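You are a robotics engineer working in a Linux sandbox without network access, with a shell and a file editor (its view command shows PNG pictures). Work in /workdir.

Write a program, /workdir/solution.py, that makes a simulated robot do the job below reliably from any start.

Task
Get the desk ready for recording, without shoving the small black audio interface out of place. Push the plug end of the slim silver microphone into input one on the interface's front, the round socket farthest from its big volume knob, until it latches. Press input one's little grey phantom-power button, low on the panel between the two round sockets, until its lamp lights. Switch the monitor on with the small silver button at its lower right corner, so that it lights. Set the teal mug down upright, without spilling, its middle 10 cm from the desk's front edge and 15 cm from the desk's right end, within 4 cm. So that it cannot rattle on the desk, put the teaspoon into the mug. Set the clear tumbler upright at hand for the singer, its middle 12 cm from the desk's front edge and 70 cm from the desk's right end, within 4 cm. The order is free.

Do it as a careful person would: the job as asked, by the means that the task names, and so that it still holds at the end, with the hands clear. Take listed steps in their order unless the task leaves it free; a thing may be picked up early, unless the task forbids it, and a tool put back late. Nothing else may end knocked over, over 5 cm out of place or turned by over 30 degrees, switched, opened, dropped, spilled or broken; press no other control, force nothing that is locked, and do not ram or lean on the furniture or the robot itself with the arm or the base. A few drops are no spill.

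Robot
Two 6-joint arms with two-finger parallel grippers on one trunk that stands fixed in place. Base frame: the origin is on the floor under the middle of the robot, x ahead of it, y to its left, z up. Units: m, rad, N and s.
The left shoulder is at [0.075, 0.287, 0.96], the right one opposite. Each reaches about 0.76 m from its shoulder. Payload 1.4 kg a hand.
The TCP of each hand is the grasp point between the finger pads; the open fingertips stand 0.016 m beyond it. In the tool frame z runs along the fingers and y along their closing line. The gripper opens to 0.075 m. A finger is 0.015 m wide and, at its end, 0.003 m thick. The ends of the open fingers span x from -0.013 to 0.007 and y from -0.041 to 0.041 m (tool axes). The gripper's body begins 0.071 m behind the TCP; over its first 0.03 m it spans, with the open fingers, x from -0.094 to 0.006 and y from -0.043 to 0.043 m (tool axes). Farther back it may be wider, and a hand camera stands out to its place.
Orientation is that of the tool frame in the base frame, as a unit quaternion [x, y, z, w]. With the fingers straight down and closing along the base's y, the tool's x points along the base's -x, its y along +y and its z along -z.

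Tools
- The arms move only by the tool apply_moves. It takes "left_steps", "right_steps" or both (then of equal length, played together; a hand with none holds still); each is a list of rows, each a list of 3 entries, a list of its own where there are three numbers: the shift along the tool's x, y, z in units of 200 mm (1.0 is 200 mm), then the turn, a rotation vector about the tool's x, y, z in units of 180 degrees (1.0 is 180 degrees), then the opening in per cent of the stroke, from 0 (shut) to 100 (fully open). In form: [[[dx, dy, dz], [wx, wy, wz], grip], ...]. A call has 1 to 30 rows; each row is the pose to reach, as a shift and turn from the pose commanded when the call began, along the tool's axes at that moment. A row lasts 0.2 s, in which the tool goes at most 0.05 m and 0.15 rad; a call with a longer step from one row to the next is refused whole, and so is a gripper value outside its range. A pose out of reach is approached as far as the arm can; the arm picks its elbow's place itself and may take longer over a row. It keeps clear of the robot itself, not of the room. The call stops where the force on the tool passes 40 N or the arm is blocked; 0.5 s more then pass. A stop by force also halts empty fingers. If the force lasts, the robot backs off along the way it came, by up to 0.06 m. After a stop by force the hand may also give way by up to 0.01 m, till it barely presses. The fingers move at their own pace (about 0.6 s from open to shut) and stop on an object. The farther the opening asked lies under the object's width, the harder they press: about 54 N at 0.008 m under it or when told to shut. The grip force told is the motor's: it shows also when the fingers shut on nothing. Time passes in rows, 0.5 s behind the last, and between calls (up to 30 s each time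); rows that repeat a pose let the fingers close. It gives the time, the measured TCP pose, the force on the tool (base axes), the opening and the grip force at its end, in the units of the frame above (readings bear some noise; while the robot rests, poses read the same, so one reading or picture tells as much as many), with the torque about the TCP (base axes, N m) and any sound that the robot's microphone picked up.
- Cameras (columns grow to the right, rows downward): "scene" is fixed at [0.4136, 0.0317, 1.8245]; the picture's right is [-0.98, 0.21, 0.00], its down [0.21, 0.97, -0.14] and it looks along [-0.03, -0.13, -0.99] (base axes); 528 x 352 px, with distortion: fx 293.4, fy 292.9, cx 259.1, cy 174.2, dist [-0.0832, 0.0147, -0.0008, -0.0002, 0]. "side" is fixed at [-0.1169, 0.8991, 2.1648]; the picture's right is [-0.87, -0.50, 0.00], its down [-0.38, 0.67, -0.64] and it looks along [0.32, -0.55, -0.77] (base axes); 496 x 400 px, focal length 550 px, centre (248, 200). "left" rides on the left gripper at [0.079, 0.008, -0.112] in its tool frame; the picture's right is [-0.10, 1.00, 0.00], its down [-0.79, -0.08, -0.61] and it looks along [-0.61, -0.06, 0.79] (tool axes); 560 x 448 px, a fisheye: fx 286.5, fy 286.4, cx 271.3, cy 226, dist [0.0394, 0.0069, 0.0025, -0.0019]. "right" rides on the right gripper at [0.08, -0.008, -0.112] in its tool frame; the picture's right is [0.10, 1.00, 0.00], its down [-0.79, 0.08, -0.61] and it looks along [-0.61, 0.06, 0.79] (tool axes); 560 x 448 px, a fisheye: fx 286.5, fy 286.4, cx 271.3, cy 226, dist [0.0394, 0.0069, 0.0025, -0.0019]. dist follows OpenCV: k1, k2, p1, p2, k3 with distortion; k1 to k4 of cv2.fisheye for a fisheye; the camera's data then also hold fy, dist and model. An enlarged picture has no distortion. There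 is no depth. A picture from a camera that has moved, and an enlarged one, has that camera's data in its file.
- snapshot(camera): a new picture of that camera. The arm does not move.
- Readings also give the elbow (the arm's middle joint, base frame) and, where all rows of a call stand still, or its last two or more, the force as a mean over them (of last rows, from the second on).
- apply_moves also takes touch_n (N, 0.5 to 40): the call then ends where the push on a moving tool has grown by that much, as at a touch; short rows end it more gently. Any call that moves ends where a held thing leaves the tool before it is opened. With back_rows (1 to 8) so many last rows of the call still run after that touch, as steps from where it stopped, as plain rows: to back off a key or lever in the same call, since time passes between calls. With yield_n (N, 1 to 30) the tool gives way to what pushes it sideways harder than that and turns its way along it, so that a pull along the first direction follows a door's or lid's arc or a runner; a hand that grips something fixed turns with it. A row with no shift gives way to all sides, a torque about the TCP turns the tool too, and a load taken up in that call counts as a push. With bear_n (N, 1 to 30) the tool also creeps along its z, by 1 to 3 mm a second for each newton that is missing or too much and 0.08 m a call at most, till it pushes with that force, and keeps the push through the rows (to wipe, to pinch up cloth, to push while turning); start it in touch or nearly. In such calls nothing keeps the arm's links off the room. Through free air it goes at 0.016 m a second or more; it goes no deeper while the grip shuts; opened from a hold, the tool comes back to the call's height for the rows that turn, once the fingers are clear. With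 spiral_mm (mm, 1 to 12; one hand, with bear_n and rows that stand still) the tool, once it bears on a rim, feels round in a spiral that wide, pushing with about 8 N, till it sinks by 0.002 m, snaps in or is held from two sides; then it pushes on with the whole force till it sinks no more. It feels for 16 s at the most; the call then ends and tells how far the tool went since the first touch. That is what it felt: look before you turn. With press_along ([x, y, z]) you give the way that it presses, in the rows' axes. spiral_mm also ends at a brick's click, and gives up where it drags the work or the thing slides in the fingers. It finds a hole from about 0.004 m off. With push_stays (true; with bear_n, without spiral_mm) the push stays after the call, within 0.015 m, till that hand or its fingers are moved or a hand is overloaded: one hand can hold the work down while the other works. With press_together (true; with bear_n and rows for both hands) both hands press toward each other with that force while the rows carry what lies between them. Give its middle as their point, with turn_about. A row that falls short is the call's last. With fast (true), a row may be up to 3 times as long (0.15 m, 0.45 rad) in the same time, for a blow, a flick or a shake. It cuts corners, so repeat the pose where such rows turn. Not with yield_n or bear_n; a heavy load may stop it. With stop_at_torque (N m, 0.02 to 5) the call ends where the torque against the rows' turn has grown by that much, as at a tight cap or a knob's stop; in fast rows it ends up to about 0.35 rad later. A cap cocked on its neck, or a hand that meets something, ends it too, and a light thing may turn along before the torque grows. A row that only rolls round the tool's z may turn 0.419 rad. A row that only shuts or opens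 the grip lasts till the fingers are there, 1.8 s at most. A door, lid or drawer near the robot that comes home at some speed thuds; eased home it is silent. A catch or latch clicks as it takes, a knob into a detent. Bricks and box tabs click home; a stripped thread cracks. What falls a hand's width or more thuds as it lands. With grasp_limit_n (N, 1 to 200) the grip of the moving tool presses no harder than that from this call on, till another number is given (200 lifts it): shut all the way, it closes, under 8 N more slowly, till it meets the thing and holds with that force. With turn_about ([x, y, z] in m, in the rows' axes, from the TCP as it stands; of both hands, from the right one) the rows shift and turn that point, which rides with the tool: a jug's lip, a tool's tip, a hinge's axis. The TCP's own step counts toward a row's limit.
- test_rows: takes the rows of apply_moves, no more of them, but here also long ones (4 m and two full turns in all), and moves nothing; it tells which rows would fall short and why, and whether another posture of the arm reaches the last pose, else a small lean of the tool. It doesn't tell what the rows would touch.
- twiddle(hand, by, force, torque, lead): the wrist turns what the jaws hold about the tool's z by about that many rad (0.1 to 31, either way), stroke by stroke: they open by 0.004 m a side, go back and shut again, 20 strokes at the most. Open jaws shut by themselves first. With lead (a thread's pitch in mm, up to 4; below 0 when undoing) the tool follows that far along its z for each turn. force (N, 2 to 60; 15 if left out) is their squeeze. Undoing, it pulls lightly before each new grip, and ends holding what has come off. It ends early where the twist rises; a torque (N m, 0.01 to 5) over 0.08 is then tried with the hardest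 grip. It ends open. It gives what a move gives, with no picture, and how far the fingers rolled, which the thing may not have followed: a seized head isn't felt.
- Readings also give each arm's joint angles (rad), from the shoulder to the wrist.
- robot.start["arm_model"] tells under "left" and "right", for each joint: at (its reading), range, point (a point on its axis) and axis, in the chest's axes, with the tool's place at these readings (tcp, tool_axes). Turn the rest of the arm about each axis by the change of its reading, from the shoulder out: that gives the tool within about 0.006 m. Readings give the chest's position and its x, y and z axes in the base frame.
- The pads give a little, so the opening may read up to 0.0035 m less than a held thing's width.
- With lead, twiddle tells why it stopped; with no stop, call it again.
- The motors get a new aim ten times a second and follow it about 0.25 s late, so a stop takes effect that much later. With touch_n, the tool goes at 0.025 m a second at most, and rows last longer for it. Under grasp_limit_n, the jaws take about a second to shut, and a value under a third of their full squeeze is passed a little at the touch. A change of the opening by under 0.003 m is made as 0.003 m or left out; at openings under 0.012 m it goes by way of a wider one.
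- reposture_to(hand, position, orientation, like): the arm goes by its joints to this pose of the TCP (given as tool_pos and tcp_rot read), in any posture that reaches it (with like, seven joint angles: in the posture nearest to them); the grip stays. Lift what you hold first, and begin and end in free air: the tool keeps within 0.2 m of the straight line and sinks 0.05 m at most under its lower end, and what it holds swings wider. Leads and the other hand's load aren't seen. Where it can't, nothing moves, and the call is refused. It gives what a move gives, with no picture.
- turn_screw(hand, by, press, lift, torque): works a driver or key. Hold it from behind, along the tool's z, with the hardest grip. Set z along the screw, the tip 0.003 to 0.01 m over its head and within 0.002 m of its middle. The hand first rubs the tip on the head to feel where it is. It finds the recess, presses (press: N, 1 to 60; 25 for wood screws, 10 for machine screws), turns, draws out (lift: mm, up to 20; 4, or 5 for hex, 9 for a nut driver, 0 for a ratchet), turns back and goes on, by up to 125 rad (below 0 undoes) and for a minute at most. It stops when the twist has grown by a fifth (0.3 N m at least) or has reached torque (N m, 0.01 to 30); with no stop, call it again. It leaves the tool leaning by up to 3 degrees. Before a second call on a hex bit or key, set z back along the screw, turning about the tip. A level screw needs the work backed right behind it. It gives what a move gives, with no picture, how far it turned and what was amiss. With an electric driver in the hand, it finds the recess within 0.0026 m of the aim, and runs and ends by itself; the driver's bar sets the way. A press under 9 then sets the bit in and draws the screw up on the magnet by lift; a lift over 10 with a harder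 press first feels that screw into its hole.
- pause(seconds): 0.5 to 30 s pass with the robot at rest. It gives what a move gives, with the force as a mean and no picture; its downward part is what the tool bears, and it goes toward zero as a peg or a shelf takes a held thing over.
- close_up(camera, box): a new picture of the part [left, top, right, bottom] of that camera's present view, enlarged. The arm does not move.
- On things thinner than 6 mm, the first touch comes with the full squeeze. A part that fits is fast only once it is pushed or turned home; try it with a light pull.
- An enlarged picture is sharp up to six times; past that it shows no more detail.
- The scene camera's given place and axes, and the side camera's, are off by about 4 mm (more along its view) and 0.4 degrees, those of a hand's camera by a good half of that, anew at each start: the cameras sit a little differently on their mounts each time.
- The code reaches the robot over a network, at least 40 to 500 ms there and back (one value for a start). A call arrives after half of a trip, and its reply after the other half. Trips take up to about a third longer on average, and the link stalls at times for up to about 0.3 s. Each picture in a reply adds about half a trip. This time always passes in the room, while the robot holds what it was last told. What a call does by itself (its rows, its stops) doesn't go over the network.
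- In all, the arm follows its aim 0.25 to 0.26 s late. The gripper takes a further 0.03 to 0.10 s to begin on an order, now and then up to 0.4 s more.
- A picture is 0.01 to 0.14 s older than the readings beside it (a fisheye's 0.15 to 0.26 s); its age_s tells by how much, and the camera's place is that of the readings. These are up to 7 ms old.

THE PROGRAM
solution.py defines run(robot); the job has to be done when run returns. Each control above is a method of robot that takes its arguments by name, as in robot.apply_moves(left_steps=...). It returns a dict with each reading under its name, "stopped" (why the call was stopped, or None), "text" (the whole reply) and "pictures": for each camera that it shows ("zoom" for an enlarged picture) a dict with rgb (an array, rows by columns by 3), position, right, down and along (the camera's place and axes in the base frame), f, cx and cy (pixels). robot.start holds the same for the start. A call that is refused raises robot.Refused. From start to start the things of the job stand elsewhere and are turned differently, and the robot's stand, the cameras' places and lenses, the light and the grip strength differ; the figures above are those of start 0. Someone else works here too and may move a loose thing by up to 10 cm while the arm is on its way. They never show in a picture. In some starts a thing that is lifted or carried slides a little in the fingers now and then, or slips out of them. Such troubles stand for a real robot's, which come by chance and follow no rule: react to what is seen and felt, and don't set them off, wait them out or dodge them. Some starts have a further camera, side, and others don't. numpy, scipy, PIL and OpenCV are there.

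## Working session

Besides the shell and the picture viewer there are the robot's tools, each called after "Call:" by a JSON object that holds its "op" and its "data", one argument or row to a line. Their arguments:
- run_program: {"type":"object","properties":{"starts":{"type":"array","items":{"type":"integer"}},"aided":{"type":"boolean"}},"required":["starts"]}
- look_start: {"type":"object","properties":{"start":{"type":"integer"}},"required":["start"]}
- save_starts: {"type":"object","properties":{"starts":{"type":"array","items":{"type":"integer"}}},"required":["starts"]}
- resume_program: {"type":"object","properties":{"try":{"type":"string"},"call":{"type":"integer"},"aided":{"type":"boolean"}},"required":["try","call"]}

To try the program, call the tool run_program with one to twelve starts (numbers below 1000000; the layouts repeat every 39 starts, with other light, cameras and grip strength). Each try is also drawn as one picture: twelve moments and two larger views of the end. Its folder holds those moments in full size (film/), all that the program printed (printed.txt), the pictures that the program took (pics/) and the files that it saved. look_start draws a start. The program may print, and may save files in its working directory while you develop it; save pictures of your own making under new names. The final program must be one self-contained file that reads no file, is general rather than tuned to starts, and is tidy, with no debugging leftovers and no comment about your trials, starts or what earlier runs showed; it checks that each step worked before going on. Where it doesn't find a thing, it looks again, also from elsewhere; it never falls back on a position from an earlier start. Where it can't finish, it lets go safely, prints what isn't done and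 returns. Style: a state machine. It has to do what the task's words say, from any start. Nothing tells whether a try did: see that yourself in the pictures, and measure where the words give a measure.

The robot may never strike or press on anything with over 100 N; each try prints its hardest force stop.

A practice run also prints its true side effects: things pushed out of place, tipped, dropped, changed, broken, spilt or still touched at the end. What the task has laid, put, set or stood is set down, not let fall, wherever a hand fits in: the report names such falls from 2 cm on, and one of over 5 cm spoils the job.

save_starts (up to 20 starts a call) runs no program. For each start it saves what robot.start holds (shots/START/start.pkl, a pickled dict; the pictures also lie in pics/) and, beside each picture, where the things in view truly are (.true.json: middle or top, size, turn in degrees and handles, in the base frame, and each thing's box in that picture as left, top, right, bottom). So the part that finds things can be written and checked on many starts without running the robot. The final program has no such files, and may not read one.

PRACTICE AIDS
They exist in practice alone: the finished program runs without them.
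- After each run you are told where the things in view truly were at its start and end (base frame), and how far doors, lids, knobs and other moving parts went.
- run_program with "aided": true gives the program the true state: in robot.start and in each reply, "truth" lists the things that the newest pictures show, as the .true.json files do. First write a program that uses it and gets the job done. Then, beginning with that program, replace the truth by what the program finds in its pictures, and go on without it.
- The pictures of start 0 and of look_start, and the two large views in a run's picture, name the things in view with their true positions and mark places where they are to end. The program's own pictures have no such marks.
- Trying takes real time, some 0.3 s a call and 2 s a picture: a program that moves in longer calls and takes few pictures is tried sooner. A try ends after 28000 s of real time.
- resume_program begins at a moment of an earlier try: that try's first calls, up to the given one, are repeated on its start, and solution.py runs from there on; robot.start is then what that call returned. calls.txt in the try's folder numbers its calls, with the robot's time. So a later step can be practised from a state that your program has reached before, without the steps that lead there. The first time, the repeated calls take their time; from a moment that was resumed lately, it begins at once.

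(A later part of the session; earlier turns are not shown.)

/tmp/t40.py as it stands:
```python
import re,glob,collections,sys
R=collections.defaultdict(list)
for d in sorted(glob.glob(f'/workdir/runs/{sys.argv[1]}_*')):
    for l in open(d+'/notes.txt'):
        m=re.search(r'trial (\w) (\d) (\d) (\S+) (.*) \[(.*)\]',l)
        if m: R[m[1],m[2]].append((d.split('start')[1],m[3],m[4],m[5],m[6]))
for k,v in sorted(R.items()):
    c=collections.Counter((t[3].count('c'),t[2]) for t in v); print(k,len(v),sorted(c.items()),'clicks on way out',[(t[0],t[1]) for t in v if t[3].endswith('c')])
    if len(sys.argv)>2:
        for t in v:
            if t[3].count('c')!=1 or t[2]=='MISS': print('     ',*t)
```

Call:
{"op": "run_program", "data": {
  "starts": [0,1,3,4,5,6,17,24,26,27],
  "aided": true
}}

```text
start 0: the program ran to its end; ended at 828 s after 446 calls; force stops 0; side effects: none; picture: runs/061_start0/film.png
truly, at the start (base frame, m): audio interface middle [0.555, -0.057, 0.761], turned -84.0 degrees; mug middle [0.394, -0.339, 0.775], turned 103.0 degrees; desk front top [0.385, 0.25, 0.728], turned -90.0 degrees; teaspoon middle [0.336, -0.147, 0.735], turned 14.0 degrees; tumbler middle [0.449, 0.307, 0.774], turned -91.0 degrees; condenser microphone middle [0.332, 0.2, 0.738], turned -90.0 degrees; input one gain knob middle [0.48, 0.003, 0.78], turned to 0.0 degrees (shut 0.0, open 270.0); input two gain knob middle [0.484, -0.04, 0.781], turned to 0.0 degrees (shut 0.0, open 270.0); monitor mix knob middle [0.487, -0.059, 0.78], turned to 135.0 degrees (shut 0.0, open 270.0); main volume knob middle [0.492, -0.129, 0.776], turned to 45.0 degrees (shut 0.0, open 270.0); memory card middle [0.546, 0.182, 0.729], turned -78.0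 degrees; headphone volume knob middle [0.497, -0.158, 0.783], turned to 0.0 degrees (shut 0.0, open 270.0); headphone plug middle [0.502, -0.158, 0.755], turned -84.0 degrees
truly, at the end (base frame, m): audio interface middle [0.549, -0.062, 0.752], turned -87.0 degrees; monitor power button middle [0.722, 0.135, 0.868], slid to -0.0 (shut 0.0, open 0.002); mug middle [0.394, -0.339, 0.775], turned 103.0 degrees; desk front top [0.385, 0.25, 0.728], turned -90.0 degrees; teaspoon middle [0.336, -0.147, 0.735], turned 14.0 degrees; tumbler middle [0.449, 0.307, 0.774], turned -91.0 degrees; usb stick middle [0.629, 0.178, 0.732], turned -105.0 degrees; memory card middle [0.546, 0.182, 0.729], turned -78.0 degrees; keypad zero key middle [0.583, 0.284, 0.736], slid to -0.0 (shut 0.0, open 0.002); input one gain knob middle [0.475, 0.002, 0.759], turned to 0.0 degrees (shut 0.0, open 270.0); right ctrl key middle [0.581, 0.377, 0.736], slid to -0.0 (shut 0.0, open 0.002); return key middle [0.619, 0.382, 0.739], slid to -0.0 (shut 0.0, open 0.002); delete key middle [0.656, 0.38, 0.742], slid to -0.0 (shut 0.0, open 0.002); right shift key middle [0.6, 0.386, 0.738], slid to -0.0 (shut 0.0, open 0.002); menu key middle [0.581, 0.4, 0.736], slid to -0.0 (shut 0.0, open 0.002); f eleven key middle [0.674, 0.396, 0.744], slid to -0.0 (shut 0.0, open 0.002)
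truly, parts that move: input one gain knob turns from 0 (shut) to 270 (open) degrees: 0 at the start, 0 to 0 on the way, 0 at the end; input two gain knob turns from 0 (shut) to 270 (open) degrees: 0 at the start, 0 to 0 on the way, 0 at the end; monitor mix knob turns from 0 (shut) to 270 (open) degrees: 135 at the start, 135 to 135 on the way, 135 at the end; main volume knob turns from 0 (shut) to 270 (open) degrees: 45 at the start, 45 to 45 on the way, 45 at the end; headphone volume knob turns from 0 (shut) to 270 (open) degrees: 0 at the start, 0 to 0 on the way, 0 at the end; monitor power button slides from 0 (shut) to 2 (open) mm: -0 at the start, -0 to 1.5 on the way, -0 at the end; right speaker power switch turns from -11 (shut) to 11 (open) degrees: -11 at the start, -11 to -11 on the way, -11 at the end; enter key slides from 0 (shut) to 2 (open) mm: -0 at the start, -0 to -0 on the way, -0 at the end

start 1: the program ran to its end; ended at 778 s after 439 calls; force stops 0; side effects: none; picture: runs/061_start1/film.png
truly, at the start (base frame, m): audio interface middle [0.559, -0.111, 0.761], turned -79.0 degrees; mug middle [0.496, -0.325, 0.775], turned 83.0 degrees; desk front top [0.385, 0.2, 0.728], turned -90.0 degrees; teaspoon middle [0.347, -0.085, 0.735], turned -48.0 degrees; tumbler middle [0.448, 0.308, 0.774], turned -109.0 degrees; condenser microphone middle [0.332, 0.15, 0.738], turned -90.0 degrees; monitor mix knob middle [0.491, -0.119, 0.779], turned to 135.0 degrees (shut 0.0, open 270.0); input two gain knob middle [0.487, -0.101, 0.78], turned to 0.0 degrees (shut 0.0, open 270.0); main volume knob middle [0.502, -0.189, 0.776], turned to 45.0 degrees (shut 0.0, open 270.0); headphone volume knob middle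 [0.51, -0.217, 0.783], turned to 0.0 degrees (shut 0.0, open 270.0); input one gain knob middle [0.478, -0.058, 0.779], turned to 0.0 degrees (shut 0.0, open 270.0); headphone plug middle [0.515, -0.217, 0.755], turned -79.0 degrees; memory card middle [0.546, 0.132, 0.729], turned -78.0 degrees; enter key middle [0.584, 0.19, 0.736], slid to -0.0 (shut 0.0, open 0.002); keypad point key middle [0.584, 0.208, 0.736], slid to -0.0 (shut 0.0, open 0.002); keypad zero key middle [0.583, 0.234, 0.736], slid to -0.0 (shut 0.0, open 0.002)
truly, at the end (base frame, m): audio interface middle [0.551, -0.128, 0.752], turned -83.0 degrees; monitor power button middle [0.723, 0.084, 0.868], slid to -0.0 (shut 0.0, open 0.002); mug middle [0.496, -0.325, 0.775], turned 83.0 degrees; desk front top [0.385, 0.2, 0.728], turned -90.0 degrees; teaspoon middle [0.347, -0.085, 0.735], turned -48.0 degrees; tumbler middle [0.448, 0.308, 0.774], turned -109.0 degrees; usb stick middle [0.629, 0.128, 0.732], turned -105.0 degrees; keypad plus key middle [0.622, 0.191, 0.739], slid to -0.0 (shut 0.0, open 0.002); keypad equals key middle [0.603, 0.191, 0.738], slid to -0.0 (shut 0.0, open 0.002); memory card middle [0.546, 0.132, 0.729], turned -78.0 degrees; keypad minus key middle [0.64, 0.192, 0.741], slid to -0.0 (shut 0.0, open 0.002); enter key middle [0.584, 0.19, 0.736], slid to -0.0 (shut 0.0, open 0.002); clear key middle [0.659, 0.192, 0.742], slid to -0.0 (shut 0.0, open 0.002); keypad six key middle [0.621, 0.209, 0.739], slid to -0.0 (shut 0.0, open 0.002); keypad three key middle [0.603, 0.208, 0.738], slid to -0.0 (shut 0.0, open 0.002); sleep key middle [0.677, 0.192, 0.744], slid to -0.0 (shut 0.0, open 0.002)
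truly, parts that move: monitor mix knob turns from 0 (shut) to 270 (open) degrees: 135 at the start, 135 to 135 on the way, 135 at the end; input two gain knob turns from 0 (shut) to 270 (open) degrees: 0 at the start, 0 to 0 on the way, 0 at the end; main volume knob turns from 0 (shut) to 270 (open) degrees: 45 at the start, 45 to 45 on the way, 45 at the end; headphone volume knob turns from 0 (shut) to 270 (open) degrees: 0 at the start, 0 to 0 on the way, 0 at the end; input one gain knob turns from 0 (shut) to 270 (open) degrees: 0 at the start, 0 to 0 on the way, 0 at the end; enter key slides from 0 (shut) to 2 (open) mm: -0 at the start, -0 to -0 on the way, -0 at the end; keypad point key slides from 0 (shut) to 2 (open) mm: -0 at the start, -0 to -0 on the way, -0 at the end; keypad zero key slides from 0 (shut) to 2 (open) mm: -0 at the start, -0 to -0 on the way, -0 at the end

start 3: the program ran to its end; ended at 695 s after 427 calls; force stops 0; side effects: none; picture: runs/061_start3/film.png
truly, at the start (base frame, m): audio interface middle [0.555, -0.057, 0.761], turned -84.0 degrees; mug middle [0.483, -0.253, 0.775], turned -113.0 degrees; desk front top [0.385, 0.25, 0.728], turned -90.0 degrees; teaspoon middle [0.317, -0.22, 0.735], turned -112.0 degrees; tumbler middle [0.419, 0.319, 0.774], turned 52.0 degrees; condenser microphone middle [0.332, 0.2, 0.738], turned -90.0 degrees; input one gain knob middle [0.48, 0.003, 0.78], turned to 0.0 degrees (shut 0.0, open 270.0); input two gain knob middle [0.484, -0.04, 0.781], turned to 0.0 degrees (shut 0.0, open 270.0); monitor mix knob middle [0.487, -0.059, 0.78], turned to 135.0 degrees (shut 0.0, open 270.0); memory card middle [0.546, 0.182, 0.729], turned -78.0 degrees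; enter key middle [0.584, 0.24, 0.736], slid to -0.0 (shut 0.0, open 0.002); keypad point key middle [0.584, 0.258, 0.736], slid to -0.0 (shut 0.0, open 0.002); main volume knob middle [0.492, -0.129, 0.776], turned to 45.0 degrees (shut 0.0, open 270.0); keypad zero key middle [0.583, 0.284, 0.736], slid to -0.0 (shut 0.0, open 0.002); keypad equals key middle [0.603, 0.241, 0.738], slid to -0.0 (shut 0.0, open 0.002); keypad three key middle [0.603, 0.258, 0.738], slid to -0.0 (shut 0.0, open 0.002)
truly, at the end (base frame, m): audio interface middle [0.547, -0.076, 0.752], turned -85.0 degrees; monitor power button middle [0.722, 0.135, 0.868], slid to -0.0 (shut 0.0, open 0.002); mug middle [0.483, -0.253, 0.775], turned -113.0 degrees; desk front top [0.385, 0.25, 0.728], turned -90.0 degrees; teaspoon middle [0.317, -0.22, 0.735], turned -112.0 degrees; tumbler middle [0.419, 0.319, 0.774], turned 52.0 degrees; usb stick middle [0.629, 0.178, 0.732], turned -105.0 degrees; keypad plus key middle [0.622, 0.241, 0.739], slid to -0.0 (shut 0.0, open 0.002); keypad equals key middle [0.603, 0.241, 0.738], slid to -0.0 (shut 0.0, open 0.002); keypad minus key middle [0.64, 0.242, 0.741], slid to -0.0 (shut 0.0, open 0.002); memory card middle [0.546, 0.182, 0.729], turned -78.0 degrees; enter key middle [0.584, 0.24, 0.736], slid to -0.0 (shut 0.0, open 0.002); clear key middle [0.659, 0.242, 0.742], slid to -0.0 (shut 0.0, open 0.002); keypad six key middle [0.621, 0.259, 0.739], slid to -0.0 (shut 0.0, open 0.002); keypad three key middle [0.603, 0.258, 0.738], slid to -0.0 (shut 0.0, open 0.002); keypad nine key middle [0.64, 0.259, 0.741], slid to -0.0 (shut 0.0, open 0.002)
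truly, parts that move: input one gain knob turns from 0 (shut) to 270 (open) degrees: 0 at the start, 0 to 0 on the way, 0 at the end; input two gain knob turns from 0 (shut) to 270 (open) degrees: 0 at the start, 0 to 0 on the way, 0 at the end; monitor mix knob turns from 0 (shut) to 270 (open) degrees: 135 at the start, 135 to 135 on the way, 135 at the end; enter key slides from 0 (shut) to 2 (open) mm: -0 at the start, -0 to -0 on the way, -0 at the end; keypad point key slides from 0 (shut) to 2 (open) mm: -0 at the start, -0 to -0 on the way, -0 at the end; main volume knob turns from 0 (shut) to 270 (open) degrees: 45 at the start, 45 to 45 on the way, 45 at the end; keypad zero key slides from 0 (shut) to 2 (open) mm: -0 at the start, -0 to -0 on the way, -0 at the end; keypad equals key slides from 0 (shut) to 2 (open) mm: -0 at the start, -0 to -0 on the way, -0 at the end

start 4: the program ran to its end; ended at 922 s after 453 calls; force stops 0; side effects: none; picture: runs/061_start4/film.png
truly, at the start (base frame, m): audio interface middle [0.555, -0.057, 0.761], turned -84.0 degrees; mug middle [0.429, -0.234, 0.775], turned -149.0 degrees; desk front top [0.385, 0.25, 0.728], turned -90.0 degrees; teaspoon middle [0.315, -0.277, 0.735], turned 86.0 degrees; tumbler middle [0.484, 0.251, 0.774], turned -27.0 degrees; condenser microphone middle [0.332, 0.2, 0.738], turned -90.0 degrees; headphone volume knob middle [0.497, -0.158, 0.783], turned to 0.0 degrees (shut 0.0, open 270.0); main volume knob middle [0.492, -0.129, 0.776], turned to 45.0 degrees (shut 0.0, open 270.0); monitor mix knob middle [0.487, -0.059, 0.78], turned to 135.0 degrees (shut 0.0, open 270.0); input two gain knob middle [0.484, -0.04, 0.781], turned to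 0.0 degrees (shut 0.0, open 270.0); headphone plug middle [0.502, -0.158, 0.755], turned -84.0 degrees; memory card middle [0.546, 0.182, 0.729], turned -78.0 degrees; enter key middle [0.584, 0.24, 0.736], slid to -0.0 (shut 0.0, open 0.002); keypad point key middle [0.584, 0.258, 0.736], slid to -0.0 (shut 0.0, open 0.002); keypad zero key middle [0.583, 0.284, 0.736], slid to -0.0 (shut 0.0, open 0.002); keypad equals key middle [0.603, 0.241, 0.738], slid to -0.0 (shut 0.0, open 0.002)
truly, at the end (base frame, m): audio interface middle [0.545, -0.061, 0.752], turned -87.0 degrees; monitor power button middle [0.722, 0.135, 0.868], slid to -0.0 (shut 0.0, open 0.002); mug middle [0.429, -0.234, 0.775], turned -149.0 degrees; desk front top [0.385, 0.25, 0.728], turned -90.0 degrees; teaspoon middle [0.315, -0.277, 0.735], turned 86.0 degrees; tumbler middle [0.484, 0.251, 0.774], turned -27.0 degrees; usb stick middle [0.629, 0.178, 0.732], turned -105.0 degrees; keypad plus key middle [0.622, 0.241, 0.739], slid to -0.0 (shut 0.0, open 0.002); keypad equals key middle [0.603, 0.241, 0.738], slid to -0.0 (shut 0.0, open 0.002); memory card middle [0.546, 0.182, 0.729], turned -78.0 degrees; keypad minus key middle [0.64, 0.242, 0.741], slid to -0.0 (shut 0.0, open 0.002); clear key middle [0.659, 0.242, 0.742], slid to -0.0 (shut 0.0, open 0.002); keypad six key middle [0.621, 0.259, 0.739], slid to -0.0 (shut 0.0, open 0.002); sleep key middle [0.677, 0.242, 0.744], slid to -0.0 (shut 0.0, open 0.002); keypad nine key middle [0.64, 0.259, 0.741], slid to -0.0 (shut 0.0, open 0.002); keypad star key middle [0.658, 0.26, 0.742], slid to -0.0 (shut 0.0, open 0.002)
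truly, parts that move: headphone volume knob turns from 0 (shut) to 270 (open) degrees: 0 at the start, 0 to 0 on the way, 0 at the end; main volume knob turns from 0 (shut) to 270 (open) degrees: 45 at the start, 45 to 45 on the way, 45 at the end; monitor mix knob turns from 0 (shut) to 270 (open) degrees: 135 at the start, 135 to 135 on the way, 135 at the end; input two gain knob turns from 0 (shut) to 270 (open) degrees: 0 at the start, 0 to 0 on the way, 0 at the end; enter key slides from 0 (shut) to 2 (open) mm: -0 at the start, -0 to -0 on the way, -0 at the end; keypad point key slides from 0 (shut) to 2 (open) mm: -0 at the start, -0 to -0 on the way, -0 at the end; keypad zero key slides from 0 (shut) to 2 (open) mm: -0 at the start, -0 to -0 on the way, -0 at the end; keypad equals key slides from 0 (shut) to 2 (open) mm: -0 at the start, -0 to -0 on the way, -0 at the end

start 5: the program ran to its end; ended at 587 s after 351 calls; force stops 0; side effects: none; picture: runs/061_start5/film.png
truly, at the start (base frame, m): audio interface middle [0.559, -0.061, 0.761], turned -79.0 degrees; mug middle [0.419, -0.274, 0.775], turned -62.0 degrees; desk front top [0.385, 0.25, 0.728], turned -90.0 degrees; teaspoon middle [0.413, -0.045, 0.735], turned -84.0 degrees; tumbler middle [0.533, 0.138, 0.775], turned 98.0 degrees; condenser microphone middle [0.332, 0.2, 0.738], turned -90.0 degrees; input two gain knob middle [0.487, -0.051, 0.78], turned to 0.0 degrees (shut 0.0, open 270.0); monitor mix knob middle [0.491, -0.069, 0.779], turned to 135.0 degrees (shut 0.0, open 270.0); input one gain knob middle [0.478, -0.008, 0.779], turned to 0.0 degrees (shut 0.0, open 270.0); main volume knob middle [0.503, -0.139, 0.776], turned to 45.0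 degrees (shut 0.0, open 270.0); headphone volume knob middle [0.51, -0.167, 0.783], turned to 0.0 degrees (shut 0.0, open 270.0); headphone plug middle [0.515, -0.167, 0.755], turned -79.0 degrees; memory card middle [0.546, 0.182, 0.729], turned -78.0 degrees
truly, at the end (base frame, m): audio interface middle [0.557, -0.066, 0.751], turned -81.0 degrees; monitor power button middle [0.721, 0.135, 0.868], slid to -0.0 (shut 0.0, open 0.002); mug middle [0.419, -0.274, 0.775], turned -62.0 degrees; desk front top [0.385, 0.25, 0.728], turned -90.0 degrees; teaspoon middle [0.413, -0.045, 0.735], turned -84.0 degrees; tumbler middle [0.533, 0.138, 0.775], turned 98.0 degrees; memory card middle [0.546, 0.182, 0.729], turned -78.0 degrees; enter key middle [0.584, 0.24, 0.736], slid to -0.0 (shut 0.0, open 0.002); keypad point key middle [0.584, 0.258, 0.736], slid to -0.0 (shut 0.0, open 0.002); condenser microphone middle [0.332, 0.2, 0.738], turned -90.0 degrees; keypad equals key middle [0.603, 0.241, 0.738], slid to -0.0 (shut 0.0, open 0.002); keypad three key middle [0.603, 0.258, 0.738], slid to -0.0 (shut 0.0, open 0.002); keypad zero key middle [0.583, 0.284, 0.736], slid to -0.0 (shut 0.0, open 0.002); keypad plus key middle [0.622, 0.241, 0.739], slid to -0.0 (shut 0.0, open 0.002); keypad two key middle [0.602, 0.276, 0.738], slid to -0.0 (shut 0.0, open 0.002); usb stick middle [0.629, 0.178, 0.732], turned -105.0 degrees
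truly, parts that move: input two gain knob turns from 0 (shut) to 270 (open) degrees: 0 at the start, 0 to 0 on the way, 0 at the end; monitor mix knob turns from 0 (shut) to 270 (open) degrees: 135 at the start, 135 to 135 on the way, 135 at the end; input one gain knob turns from 0 (shut) to 270 (open) degrees: 0 at the start, 0 to 0 on the way, 0 at the end; main volume knob turns from 0 (shut) to 270 (open) degrees: 45 at the start, 45 to 45 on the way, 45 at the end; headphone volume knob turns from 0 (shut) to 270 (open) degrees: 0 at the start, 0 to 0 on the way, 0 at the end; right speaker power switch turns from -11 (shut) to 11 (open) degrees: -11 at the start, -11 to -11 on the way, -11 at the end; enter key slides from 0 (shut) to 2 (open) mm: -0 at the start, -0 to -0 on the way, -0 at the end; keypad equals key slides from 0 (shut) to 2 (open) mm: -0 at the start, -0 to -0 on the way, -0 at the end
k,arm); f=monitor_fingering(desk,arm,bezel)
                                      ~~~~~~~~~~~~~~~~~^^^^^^^^^^^^^^^^
  File "solution.py", line 1828, in monitor_fingering
    raise Setback(f"something is in the way of {BEZEL.name}")
<run_path>.Setback: something is in the way of the monitor's button

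start 6: the program ran to its end; ended at 808 s after 451 calls; force stops 0; side effects: interface was pushed out of place; picture: runs/061_start6/film.png
truly, at the start (base frame, m): audio interface middle [0.605, -0.057, 0.761], turned -84.0 degrees; mug middle [0.487, -0.361, 0.775], turned -130.0 degrees; desk front top [0.435, 0.25, 0.728], turned -90.0 degrees; teaspoon middle [0.358, -0.213, 0.735], turned 5.0 degrees; tumbler middle [0.481, 0.279, 0.774], turned -109.0 degrees; condenser microphone middle [0.382, 0.2, 0.738], turned -90.0 degrees; input one gain knob middle [0.53, 0.003, 0.78], turned to 0.0 degrees (shut 0.0, open 270.0); monitor mix knob middle [0.537, -0.058, 0.78], turned to 135.0 degrees (shut 0.0, open 270.0); input two gain knob middle [0.534, -0.04, 0.781], turned to 0.0 degrees (shut 0.0, open 270.0); main volume knob middle [0.542, -0.129, 0.776], turned to 45.0 degrees (shut 0.0, open 270.0); headphone volume knob middle [0.547, -0.158, 0.783], turned to 0.0 degrees (shut 0.0, open 270.0); headphone plug middle [0.552, -0.158, 0.755], turned -84.0 degrees
truly, at the end (base frame, m): audio interface middle [0.604, -0.058, 0.751], turned -87.0 degrees; monitor power button middle [0.772, 0.135, 0.868], slid to -0.0 (shut 0.0, open 0.002); mug middle [0.487, -0.361, 0.775], turned -130.0 degrees; desk front top [0.435, 0.25, 0.728], turned -90.0 degrees; teaspoon middle [0.358, -0.213, 0.735], turned 5.0 degrees; tumbler middle [0.481, 0.279, 0.774], turned -109.0 degrees; usb stick middle [0.679, 0.178, 0.732], turned -105.0 degrees; memory card middle [0.596, 0.182, 0.729], turned -78.0 degrees; keypad zero key middle [0.633, 0.285, 0.736], slid to -0.0 (shut 0.0, open 0.002); input one gain knob middle [0.53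, 0.006, 0.759], turned to 0.0 degrees (shut 0.0, open 270.0); input two gain knob middle [0.532, -0.037, 0.76], turned to 0.0 degrees (shut 0.0, open 270.0); return key middle [0.669, 0.382, 0.739], slid to -0.0 (shut 0.0, open 0.002); monitor mix knob middle [0.533, -0.056, 0.759], turned to 135.0 degrees (shut 0.0, open 270.0); right shift key middle [0.65, 0.386, 0.738], slid to -0.0 (shut 0.0, open 0.002); condenser microphone middle [0.382, 0.2, 0.738], turned -90.0 degrees; portable hard drive middle [0.93, 0.225, 0.782], turned -93.0 degrees
truly, parts that move: input one gain knob turns from 0 (shut) to 270 (open) degrees: 0 at the start, 0 to 0 on the way, 0 at the end; monitor mix knob turns from 0 (shut) to 270 (open) degrees: 135 at the start, 135 to 135 on the way, 135 at the end; input two gain knob turns from 0 (shut) to 270 (open) degrees: 0 at the start, 0 to 0 on the way, 0 at the end; main volume knob turns from 0 (shut) to 270 (open) degrees: 45 at the start, 45 to 45 on the way, 45 at the end; headphone volume knob turns from 0 (shut) to 270 (open) degrees: 0 at the start, 0 to 0 on the way, 0 at the end; monitor power button slides from 0 (shut) to 2 (open) mm: -0 at the start, -0 to 1.5 on the way, -0 at the end; input one phantom power button slides from 0 (shut) to 2 (open) mm: -0 at the start, -0 to 1.5 on the way, -0 at the end; right speaker power switch turns from -11 (shut) to 11 (open) degrees: -11 at the start, -11 to -11 on the way, -11 at the end

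start 17: the program ran to its end; ended at 803 s after 475 calls; force stops 0; side effects: none; picture: runs/061_start17/film.png
truly, at the start (base frame, m): audio interface middle [0.605, -0.107, 0.761], turned -84.0 degrees; mug middle [0.457, -0.402, 0.775], turned -83.0 degrees; desk front top [0.435, 0.2, 0.728], turned -90.0 degrees; teaspoon middle [0.399, -0.193, 0.735], turned -68.0 degrees; tumbler middle [0.55, 0.369, 0.774], turned 164.0 degrees; condenser microphone middle [0.382, 0.15, 0.738], turned -90.0 degrees; monitor mix knob middle [0.537, -0.109, 0.78], turned to 135.0 degrees (shut 0.0, open 270.0); input two gain knob middle [0.534, -0.09, 0.781], turned to 0.0 degrees (shut 0.0, open 270.0); input one gain knob middle [0.53, -0.047, 0.78], turned to 0.0 degrees (shut 0.0, open 270.0); main volume knob middle [0.542, -0.179, 0.776], turned to 45.0 degrees (shut 0.0, open 270.0); headphone volume knob middle [0.547, -0.208, 0.783], turned to 0.0 degrees (shut 0.0, open 270.0); headphone plug middle [0.552, -0.208, 0.755], turned -84.0 degrees; memory card middle [0.596, 0.132, 0.729], turned -78.0 degrees
truly, at the end (base frame, m): audio interface middle [0.606, -0.12, 0.752], turned -83.0 degrees; monitor power button middle [0.772, 0.085, 0.868], slid to -0.0 (shut 0.0, open 0.002); mug middle [0.457, -0.402, 0.775], turned -83.0 degrees; desk front top [0.435, 0.2, 0.728], turned -90.0 degrees; teaspoon middle [0.399, -0.193, 0.735], turned -68.0 degrees; tumbler middle [0.55, 0.369, 0.774], turned 164.0 degrees; usb stick middle [0.679, 0.128, 0.732], turned -105.0 degrees; keypad plus key middle [0.672, 0.191, 0.739], slid to -0.0 (shut 0.0, open 0.002); keypad equals key middle [0.653, 0.191, 0.738], slid to -0.0 (shut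 0.0, open 0.002); memory card middle [0.596, 0.132, 0.729], turned -78.0 degrees; keypad minus key middle [0.69, 0.192, 0.741], slid to -0.0 (shut 0.0, open 0.002); enter key middle [0.634, 0.19, 0.736], slid to -0.0 (shut 0.0, open 0.002); clear key middle [0.709, 0.192, 0.742], slid to -0.0 (shut 0.0, open 0.002); keypad six key middle [0.671, 0.209, 0.739], slid to -0.0 (shut 0.0, open 0.002); keypad three key middle [0.653, 0.208, 0.738], slid to -0.0 (shut 0.0, open 0.002); keypad nine key middle [0.69, 0.209, 0.741], slid to -0.0 (shut 0.0, open 0.002)
truly, parts that move: monitor mix knob turns from 0 (shut) to 270 (open) degrees: 135 at the start, 135 to 135 on the way, 135 at the end; input two gain knob turns from 0 (shut) to 270 (open) degrees: 0 at the start, 0 to 0 on the way, 0 at the end; input one gain knob turns from 0 (shut) to 270 (open) degrees: 0 at the start, 0 to 0 on the way, 0 at the end; main volume knob turns from 0 (shut) to 270 (open) degrees: 45 at the start, 45 to 45 on the way, 45 at the end; headphone volume knob turns from 0 (shut) to 270 (open) degrees: 0 at the start, 0 to 0 on the way, 0 at the end; right speaker power switch turns from -11 (shut) to 11 (open) degrees: -11 at the start, -11 to -11 on the way, -11 at the end; enter key slides from 0 (shut) to 2 (open) mm: -0 at the start, -0 to -0 on the way, -0 at the end; keypad equals key slides from 0 (shut) to 2 (open) mm: -0 at the start, -0 to -0 on the way, -0 at the end

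start 24: the program ran to its end; ended at 687 s after 377 calls; force stops 0; side effects: none; picture: runs/061_start24/film.png
truly, at the start (base frame, m): audio interface middle [0.605, -0.057, 0.761], turned -84.0 degrees; mug middle [0.519, -0.296, 0.775], turned -95.0 degrees; desk front top [0.435, 0.25, 0.728], turned -90.0 degrees; teaspoon middle [0.372, -0.25, 0.735], turned 138.0 degrees; tumbler middle [0.453, 0.324, 0.774], turned -111.0 degrees; condenser microphone middle [0.382, 0.2, 0.738], turned -90.0 degrees; headphone volume knob middle [0.547, -0.158, 0.783], turned to 0.0 degrees (shut 0.0, open 270.0); main volume knob middle [0.542, -0.129, 0.776], turned to 45.0 degrees (shut 0.0, open 270.0); monitor mix knob middle [0.537, -0.059, 0.78], turned to 135.0 degrees (shut 0.0, open 270.0); input two gain knob middle [0.534, -0.04, 0.781], turned to 0.0 degrees (shut 0.0, open 270.0); headphone plug middle [0.552, -0.158, 0.755], turned -84.0 degrees; memory card middle [0.596, 0.182, 0.729], turned -78.0 degrees; enter key middle [0.634, 0.24, 0.736], slid to -0.0 (shut 0.0, open 0.002)
truly, at the end (base frame, m): audio interface middle [0.6, -0.057, 0.751], turned -85.0 degrees; monitor power button middle [0.773, 0.135, 0.868], slid to -0.0 (shut 0.0, open 0.002); mug middle [0.519, -0.296, 0.775], turned -95.0 degrees; desk front top [0.435, 0.25, 0.728], turned -90.0 degrees; teaspoon middle [0.372, -0.25, 0.735], turned 138.0 degrees; tumbler middle [0.453, 0.324, 0.774], turned -111.0 degrees; usb stick middle [0.679, 0.178, 0.732], turned -105.0 degrees; keypad plus key middle [0.672, 0.241, 0.739], slid to -0.0 (shut 0.0, open 0.002); keypad equals key middle [0.653, 0.241, 0.738], slid to -0.0 (shut 0.0, open 0.002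); keypad minus key middle [0.69, 0.242, 0.741], slid to -0.0 (shut 0.0, open 0.002); memory card middle [0.596, 0.182, 0.729], turned -78.0 degrees; enter key middle [0.634, 0.24, 0.736], slid to -0.0 (shut 0.0, open 0.002); clear key middle [0.709, 0.242, 0.742], slid to -0.0 (shut 0.0, open 0.002); keypad six key middle [0.671, 0.259, 0.739], slid to -0.0 (shut 0.0, open 0.002); keypad three key middle [0.653, 0.258, 0.738], slid to -0.0 (shut 0.0, open 0.002); sleep key middle [0.727, 0.242, 0.744], slid to -0.0 (shut 0.0, open 0.002)
truly, parts that move: headphone volume knob turns from 0 (shut) to 270 (open) degrees: 0 at the start, 0 to 0 on the way, 0 at the end; main volume knob turns from 0 (shut) to 270 (open) degrees: 45 at the start, 45 to 45 on the way, 45 at the end; monitor mix knob turns from 0 (shut) to 270 (open) degrees: 135 at the start, 135 to 135 on the way, 135 at the end; input two gain knob turns from 0 (shut) to 270 (open) degrees: 0 at the start, 0 to 0 on the way, 0 at the end; enter key slides from 0 (shut) to 2 (open) mm: -0 at the start, -0 to -0 on the way, -0 at the end; monitor power button slides from 0 (shut) to 2 (open) mm: -0 at the start, -0 to 1.5 on the way, -0 at the end; right speaker power switch turns from -11 (shut) to 11 (open) degrees: -11 at the start, -11 to -11 on the way, -11 at the end; keypad equals key slides from 0 (shut) to 2 (open) mm: -0 at the start, -0 to -0 on the way, -0 at the end

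start 26: the program ran to its end; ended at 749 s after 400 calls; force stops 0; side effects: phones plug was pushed out of place; picture: runs/061_start26/film.png
truly, at the start (base frame, m): audio interface middle [0.605, -0.107, 0.761], turned -84.0 degrees; mug middle [0.446, -0.376, 0.775], turned 169.0 degrees; desk front top [0.435, 0.2, 0.728], turned -90.0 degrees; teaspoon middle [0.361, -0.22, 0.735], turned -113.0 degrees; tumbler middle [0.55, 0.353, 0.774], turned 177.0 degrees; condenser microphone middle [0.382, 0.15, 0.738], turned -90.0 degrees; monitor mix knob middle [0.537, -0.109, 0.78], turned to 135.0 degrees (shut 0.0, open 270.0); input two gain knob middle [0.534, -0.09, 0.781], turned to 0.0 degrees (shut 0.0, open 270.0); input one gain knob middle [0.53, -0.047, 0.78], turned to 0.0 degrees (shut 0.0, open 270.0); main volume knob middle [0.542, -0.179, 0.776], turned to 45.0 degrees (shut 0.0, open 270.0); headphone volume knob middle [0.547, -0.208, 0.783], turned to 0.0 degrees (shut 0.0, open 270.0); headphone plug middle [0.552, -0.208, 0.755], turned -84.0 degrees; memory card middle [0.596, 0.132, 0.729], turned -78.0 degrees
truly, at the end (base frame, m): audio interface middle [0.598, -0.102, 0.752], turned -91.0 degrees; monitor power button middle [0.772, 0.085, 0.868], slid to -0.0 (shut 0.0, open 0.002); mug middle [0.446, -0.376, 0.775], turned 169.0 degrees; desk front top [0.435, 0.2, 0.728], turned -90.0 degrees; teaspoon middle [0.361, -0.22, 0.735], turned -113.0 degrees; tumbler middle [0.55, 0.353, 0.774], turned 177.0 degrees; usb stick middle [0.679, 0.128, 0.732], turned -105.0 degrees; memory card middle [0.596, 0.132, 0.729], turned -78.0 degrees; keypad plus key middle [0.672, 0.191, 0.739], slid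 to -0.0 (shut 0.0, open 0.002); keypad equals key middle [0.653, 0.191, 0.738], slid to -0.0 (shut 0.0, open 0.002); keypad minus key middle [0.69, 0.192, 0.741], slid to -0.0 (shut 0.0, open 0.002); enter key middle [0.634, 0.19, 0.736], slid to -0.0 (shut 0.0, open 0.002); clear key middle [0.709, 0.192, 0.742], slid to -0.0 (shut 0.0, open 0.002); keypad six key middle [0.671, 0.209, 0.739], slid to -0.0 (shut 0.0, open 0.002); keypad three key middle [0.653, 0.208, 0.738], slid to -0.0 (shut 0.0, open 0.002); keypad nine key middle [0.69, 0.209, 0.741], slid to -0.0 (shut 0.0, open 0.002)
truly, parts that move: monitor mix knob turns from 0 (shut) to 270 (open) degrees: 135 at the start, 135 to 135 on the way, 135 at the end; input two gain knob turns from 0 (shut) to 270 (open) degrees: 0 at the start, 0 to 0 on the way, 0 at the end; input one gain knob turns from 0 (shut) to 270 (open) degrees: 0 at the start, 0 to 0 on the way, 0 at the end; main volume knob turns from 0 (shut) to 270 (open) degrees: 45 at the start, 45 to 45 on the way, 45 at the end; headphone volume knob turns from 0 (shut) to 270 (open) degrees: 0 at the start, 0 to 0 on the way, 0 at the end; right speaker power switch turns from -11 (shut) to 11 (open) degrees: -11 at the start, -11 to -11 on the way, -11 at the end; enter key slides from 0 (shut) to 2 (open) mm: -0 at the start, -0 to -0 on the way, -0 at the end; keypad equals key slides from 0 (shut) to 2 (open) mm: -0 at the start, -0 to -0 on the way, -0 at the end

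start 27: the program ran to its end; ended at 758 s after 461 calls; force stops 0; side effects: interface was pushed out of place; phones plug was pushed out of place; picture: runs/061_start27/film.png
truly, at the start (base frame, m): audio interface middle [0.555, -0.057, 0.761], turned -84.0 degrees; mug middle [0.419, -0.328, 0.775], turned -145.0 degrees; desk front top [0.385, 0.25, 0.728], turned -90.0 degrees; teaspoon middle [0.314, -0.057, 0.735], turned 164.0 degrees; tumbler middle [0.458, 0.39, 0.774], turned -168.0 degrees; condenser microphone middle [0.332, 0.2, 0.738], turned -90.0 degrees; headphone volume knob middle [0.497, -0.158, 0.783], turned to 0.0 degrees (shut 0.0, open 270.0); main volume knob middle [0.492, -0.129, 0.776], turned to 45.0 degrees (shut 0.0, open 270.0); monitor mix knob middle [0.487, -0.059, 0.78], turned to 135.0 degrees (shut 0.0, open 270.0); input two gain knob middle [0.484, -0.04, 0.781], turned to 0.0 degrees (shut 0.0, open 270.0); headphone plug middle [0.502, -0.158, 0.755], turned -84.0 degrees; memory card middle [0.546, 0.182, 0.729], turned -78.0 degrees; enter key middle [0.584, 0.24, 0.736], slid to -0.0 (shut 0.0, open 0.002); keypad point key middle [0.584, 0.258, 0.736], slid to -0.0 (shut 0.0, open 0.002); keypad zero key middle [0.583, 0.284, 0.736], slid to -0.0 (shut 0.0, open 0.002); keypad equals key middle [0.603, 0.241, 0.738], slid to -0.0 (shut 0.0, open 0.002)
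truly, at the end (base frame, m): audio interface middle [0.55, -0.056, 0.751], turned -86.0 degrees; monitor power button middle [0.722, 0.135, 0.868], slid to -0.0 (shut 0.0, open 0.002); mug middle [0.419, -0.328, 0.775], turned -145.0 degrees; desk front top [0.385, 0.25, 0.728], turned -90.0 degrees; teaspoon middle [0.314, -0.057, 0.735], turned 164.0 degrees; tumbler middle [0.458, 0.39, 0.774], turned -168.0 degrees; usb stick middle [0.629, 0.178, 0.732], turned -105.0 degrees; memory card middle [0.546, 0.182, 0.729], turned -78.0 degrees; keypad plus key middle [0.622, 0.241, 0.739], slid to -0.0 (shut 0.0, open 0.002); keypad equals key middle [0.603, 0.241, 0.738], slid to -0.0 (shut 0.0, open 0.002); keypad minus key middle [0.64, 0.242, 0.741], slid to -0.0 (shut 0.0, open 0.002); enter key middle [0.584, 0.24, 0.736], slid to -0.0 (shut 0.0, open 0.002); clear key middle [0.659, 0.242, 0.742], slid to -0.0 (shut 0.0, open 0.002); keypad six key middle [0.621, 0.259, 0.739], slid to -0.0 (shut 0.0, open 0.002); keypad three key middle [0.603, 0.258, 0.738], slid to -0.0 (shut 0.0, open 0.002); keypad nine key middle [0.64, 0.259, 0.741], slid to -0.0 (shut 0.0, open 0.002)
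truly, parts that move: headphone volume knob turns from 0 (shut) to 270 (open) degrees: 0 at the start, 0 to 0 on the way, 0 at the end; main volume knob turns from 0 (shut) to 270 (open) degrees: 45 at the start, 45 to 45 on the way, 45 at the end; monitor mix knob turns from 0 (shut) to 270 (open) degrees: 135 at the start, 135 to 135 on the way, 135 at the end; input two gain knob turns from 0 (shut) to 270 (open) degrees: 0 at the start, 0 to 0 on the way, 0 at the end; enter key slides from 0 (shut) to 2 (open) mm: -0 at the start, -0 to -0 on the way, -0 at the end; keypad point key slides from 0 (shut) to 2 (open) mm: -0 at the start, -0 to -0 on the way, -0 at the end; keypad zero key slides from 0 (shut) to 2 (open) mm: -0 at the start, -0 to -0 on the way, -0 at the end; keypad equals key slides from 0 (shut) to 2 (open) mm: -0 at the start, -0 to -0 on the way, -0 at the end
```

```bash
cd /workdir; ls; python3 /tmp/t40.py 061
```

```text
__pycache__
dev
pics
runs
shots
solution.py
src
start0
tools
view
('C', '0') 40 [((1, '-'), 21), ((2, '-'), 18), ((3, '-'), 1)] clicks on way out []
('C', '1') 40 [((1, '-'), 31), ((2, '-'), 7), ((3, '-'), 2)] clicks on way out []
('C', '2') 40 [((1, '-'), 30), ((2, '-'), 10)] clicks on way out []
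('C', '3') 40 [((0, '-'), 1), ((1, '-'), 36), ((2, '-'), 3)] clicks on way out []
('M', '0') 45 [((0, 'ok'), 1), ((1, 'MISS'), 6), ((1, 'ok'), 17), ((2, 'MISS'), 10), ((2, 'ok'), 6), ((3, 'MISS'), 1), ((3, 'ok'), 3), ((4, 'MISS'), 1)] clicks on way out []
('M', '1') 45 [((0, 'MISS'), 1), ((1, 'MISS'), 4), ((1, 'ok'), 25), ((2, 'MISS'), 6), ((2, 'ok'), 7), ((3, 'MISS'), 2)] clicks on way out []
('M', '2') 45 [((0, 'MISS'), 1), ((1, 'MISS'), 1), ((1, 'ok'), 37), ((2, 'MISS'), 5), ((2, 'ok'), 1)] clicks on way out []
('M', '3') 45 [((0, 'MISS'), 2), ((1, 'MISS'), 2), ((1, 'ok'), 36), ((2, 'MISS'), 3), ((2, 'ok'), 1), ((3, 'ok'), 1)] clicks on way out []
('P', '0') 40 [((1, '-'), 27), ((2, '-'), 13)] clicks on way out []
('P', '1') 40 [((1, '-'), 29), ((2, '-'), 9), ((3, '-'), 1), ((6, '-'), 1)] clicks on way out [('26', '1')]
('P', '2') 40 [((1, '-'), 35), ((2, '-'), 2), ((3, '-'), 1), ((4, '-'), 2)] clicks on way out []
('P', '3') 40 [((0, '-'), 1), ((1, '-'), 33), ((2, '-'), 5), ((4, '-'), 1)] clicks on way out []
```

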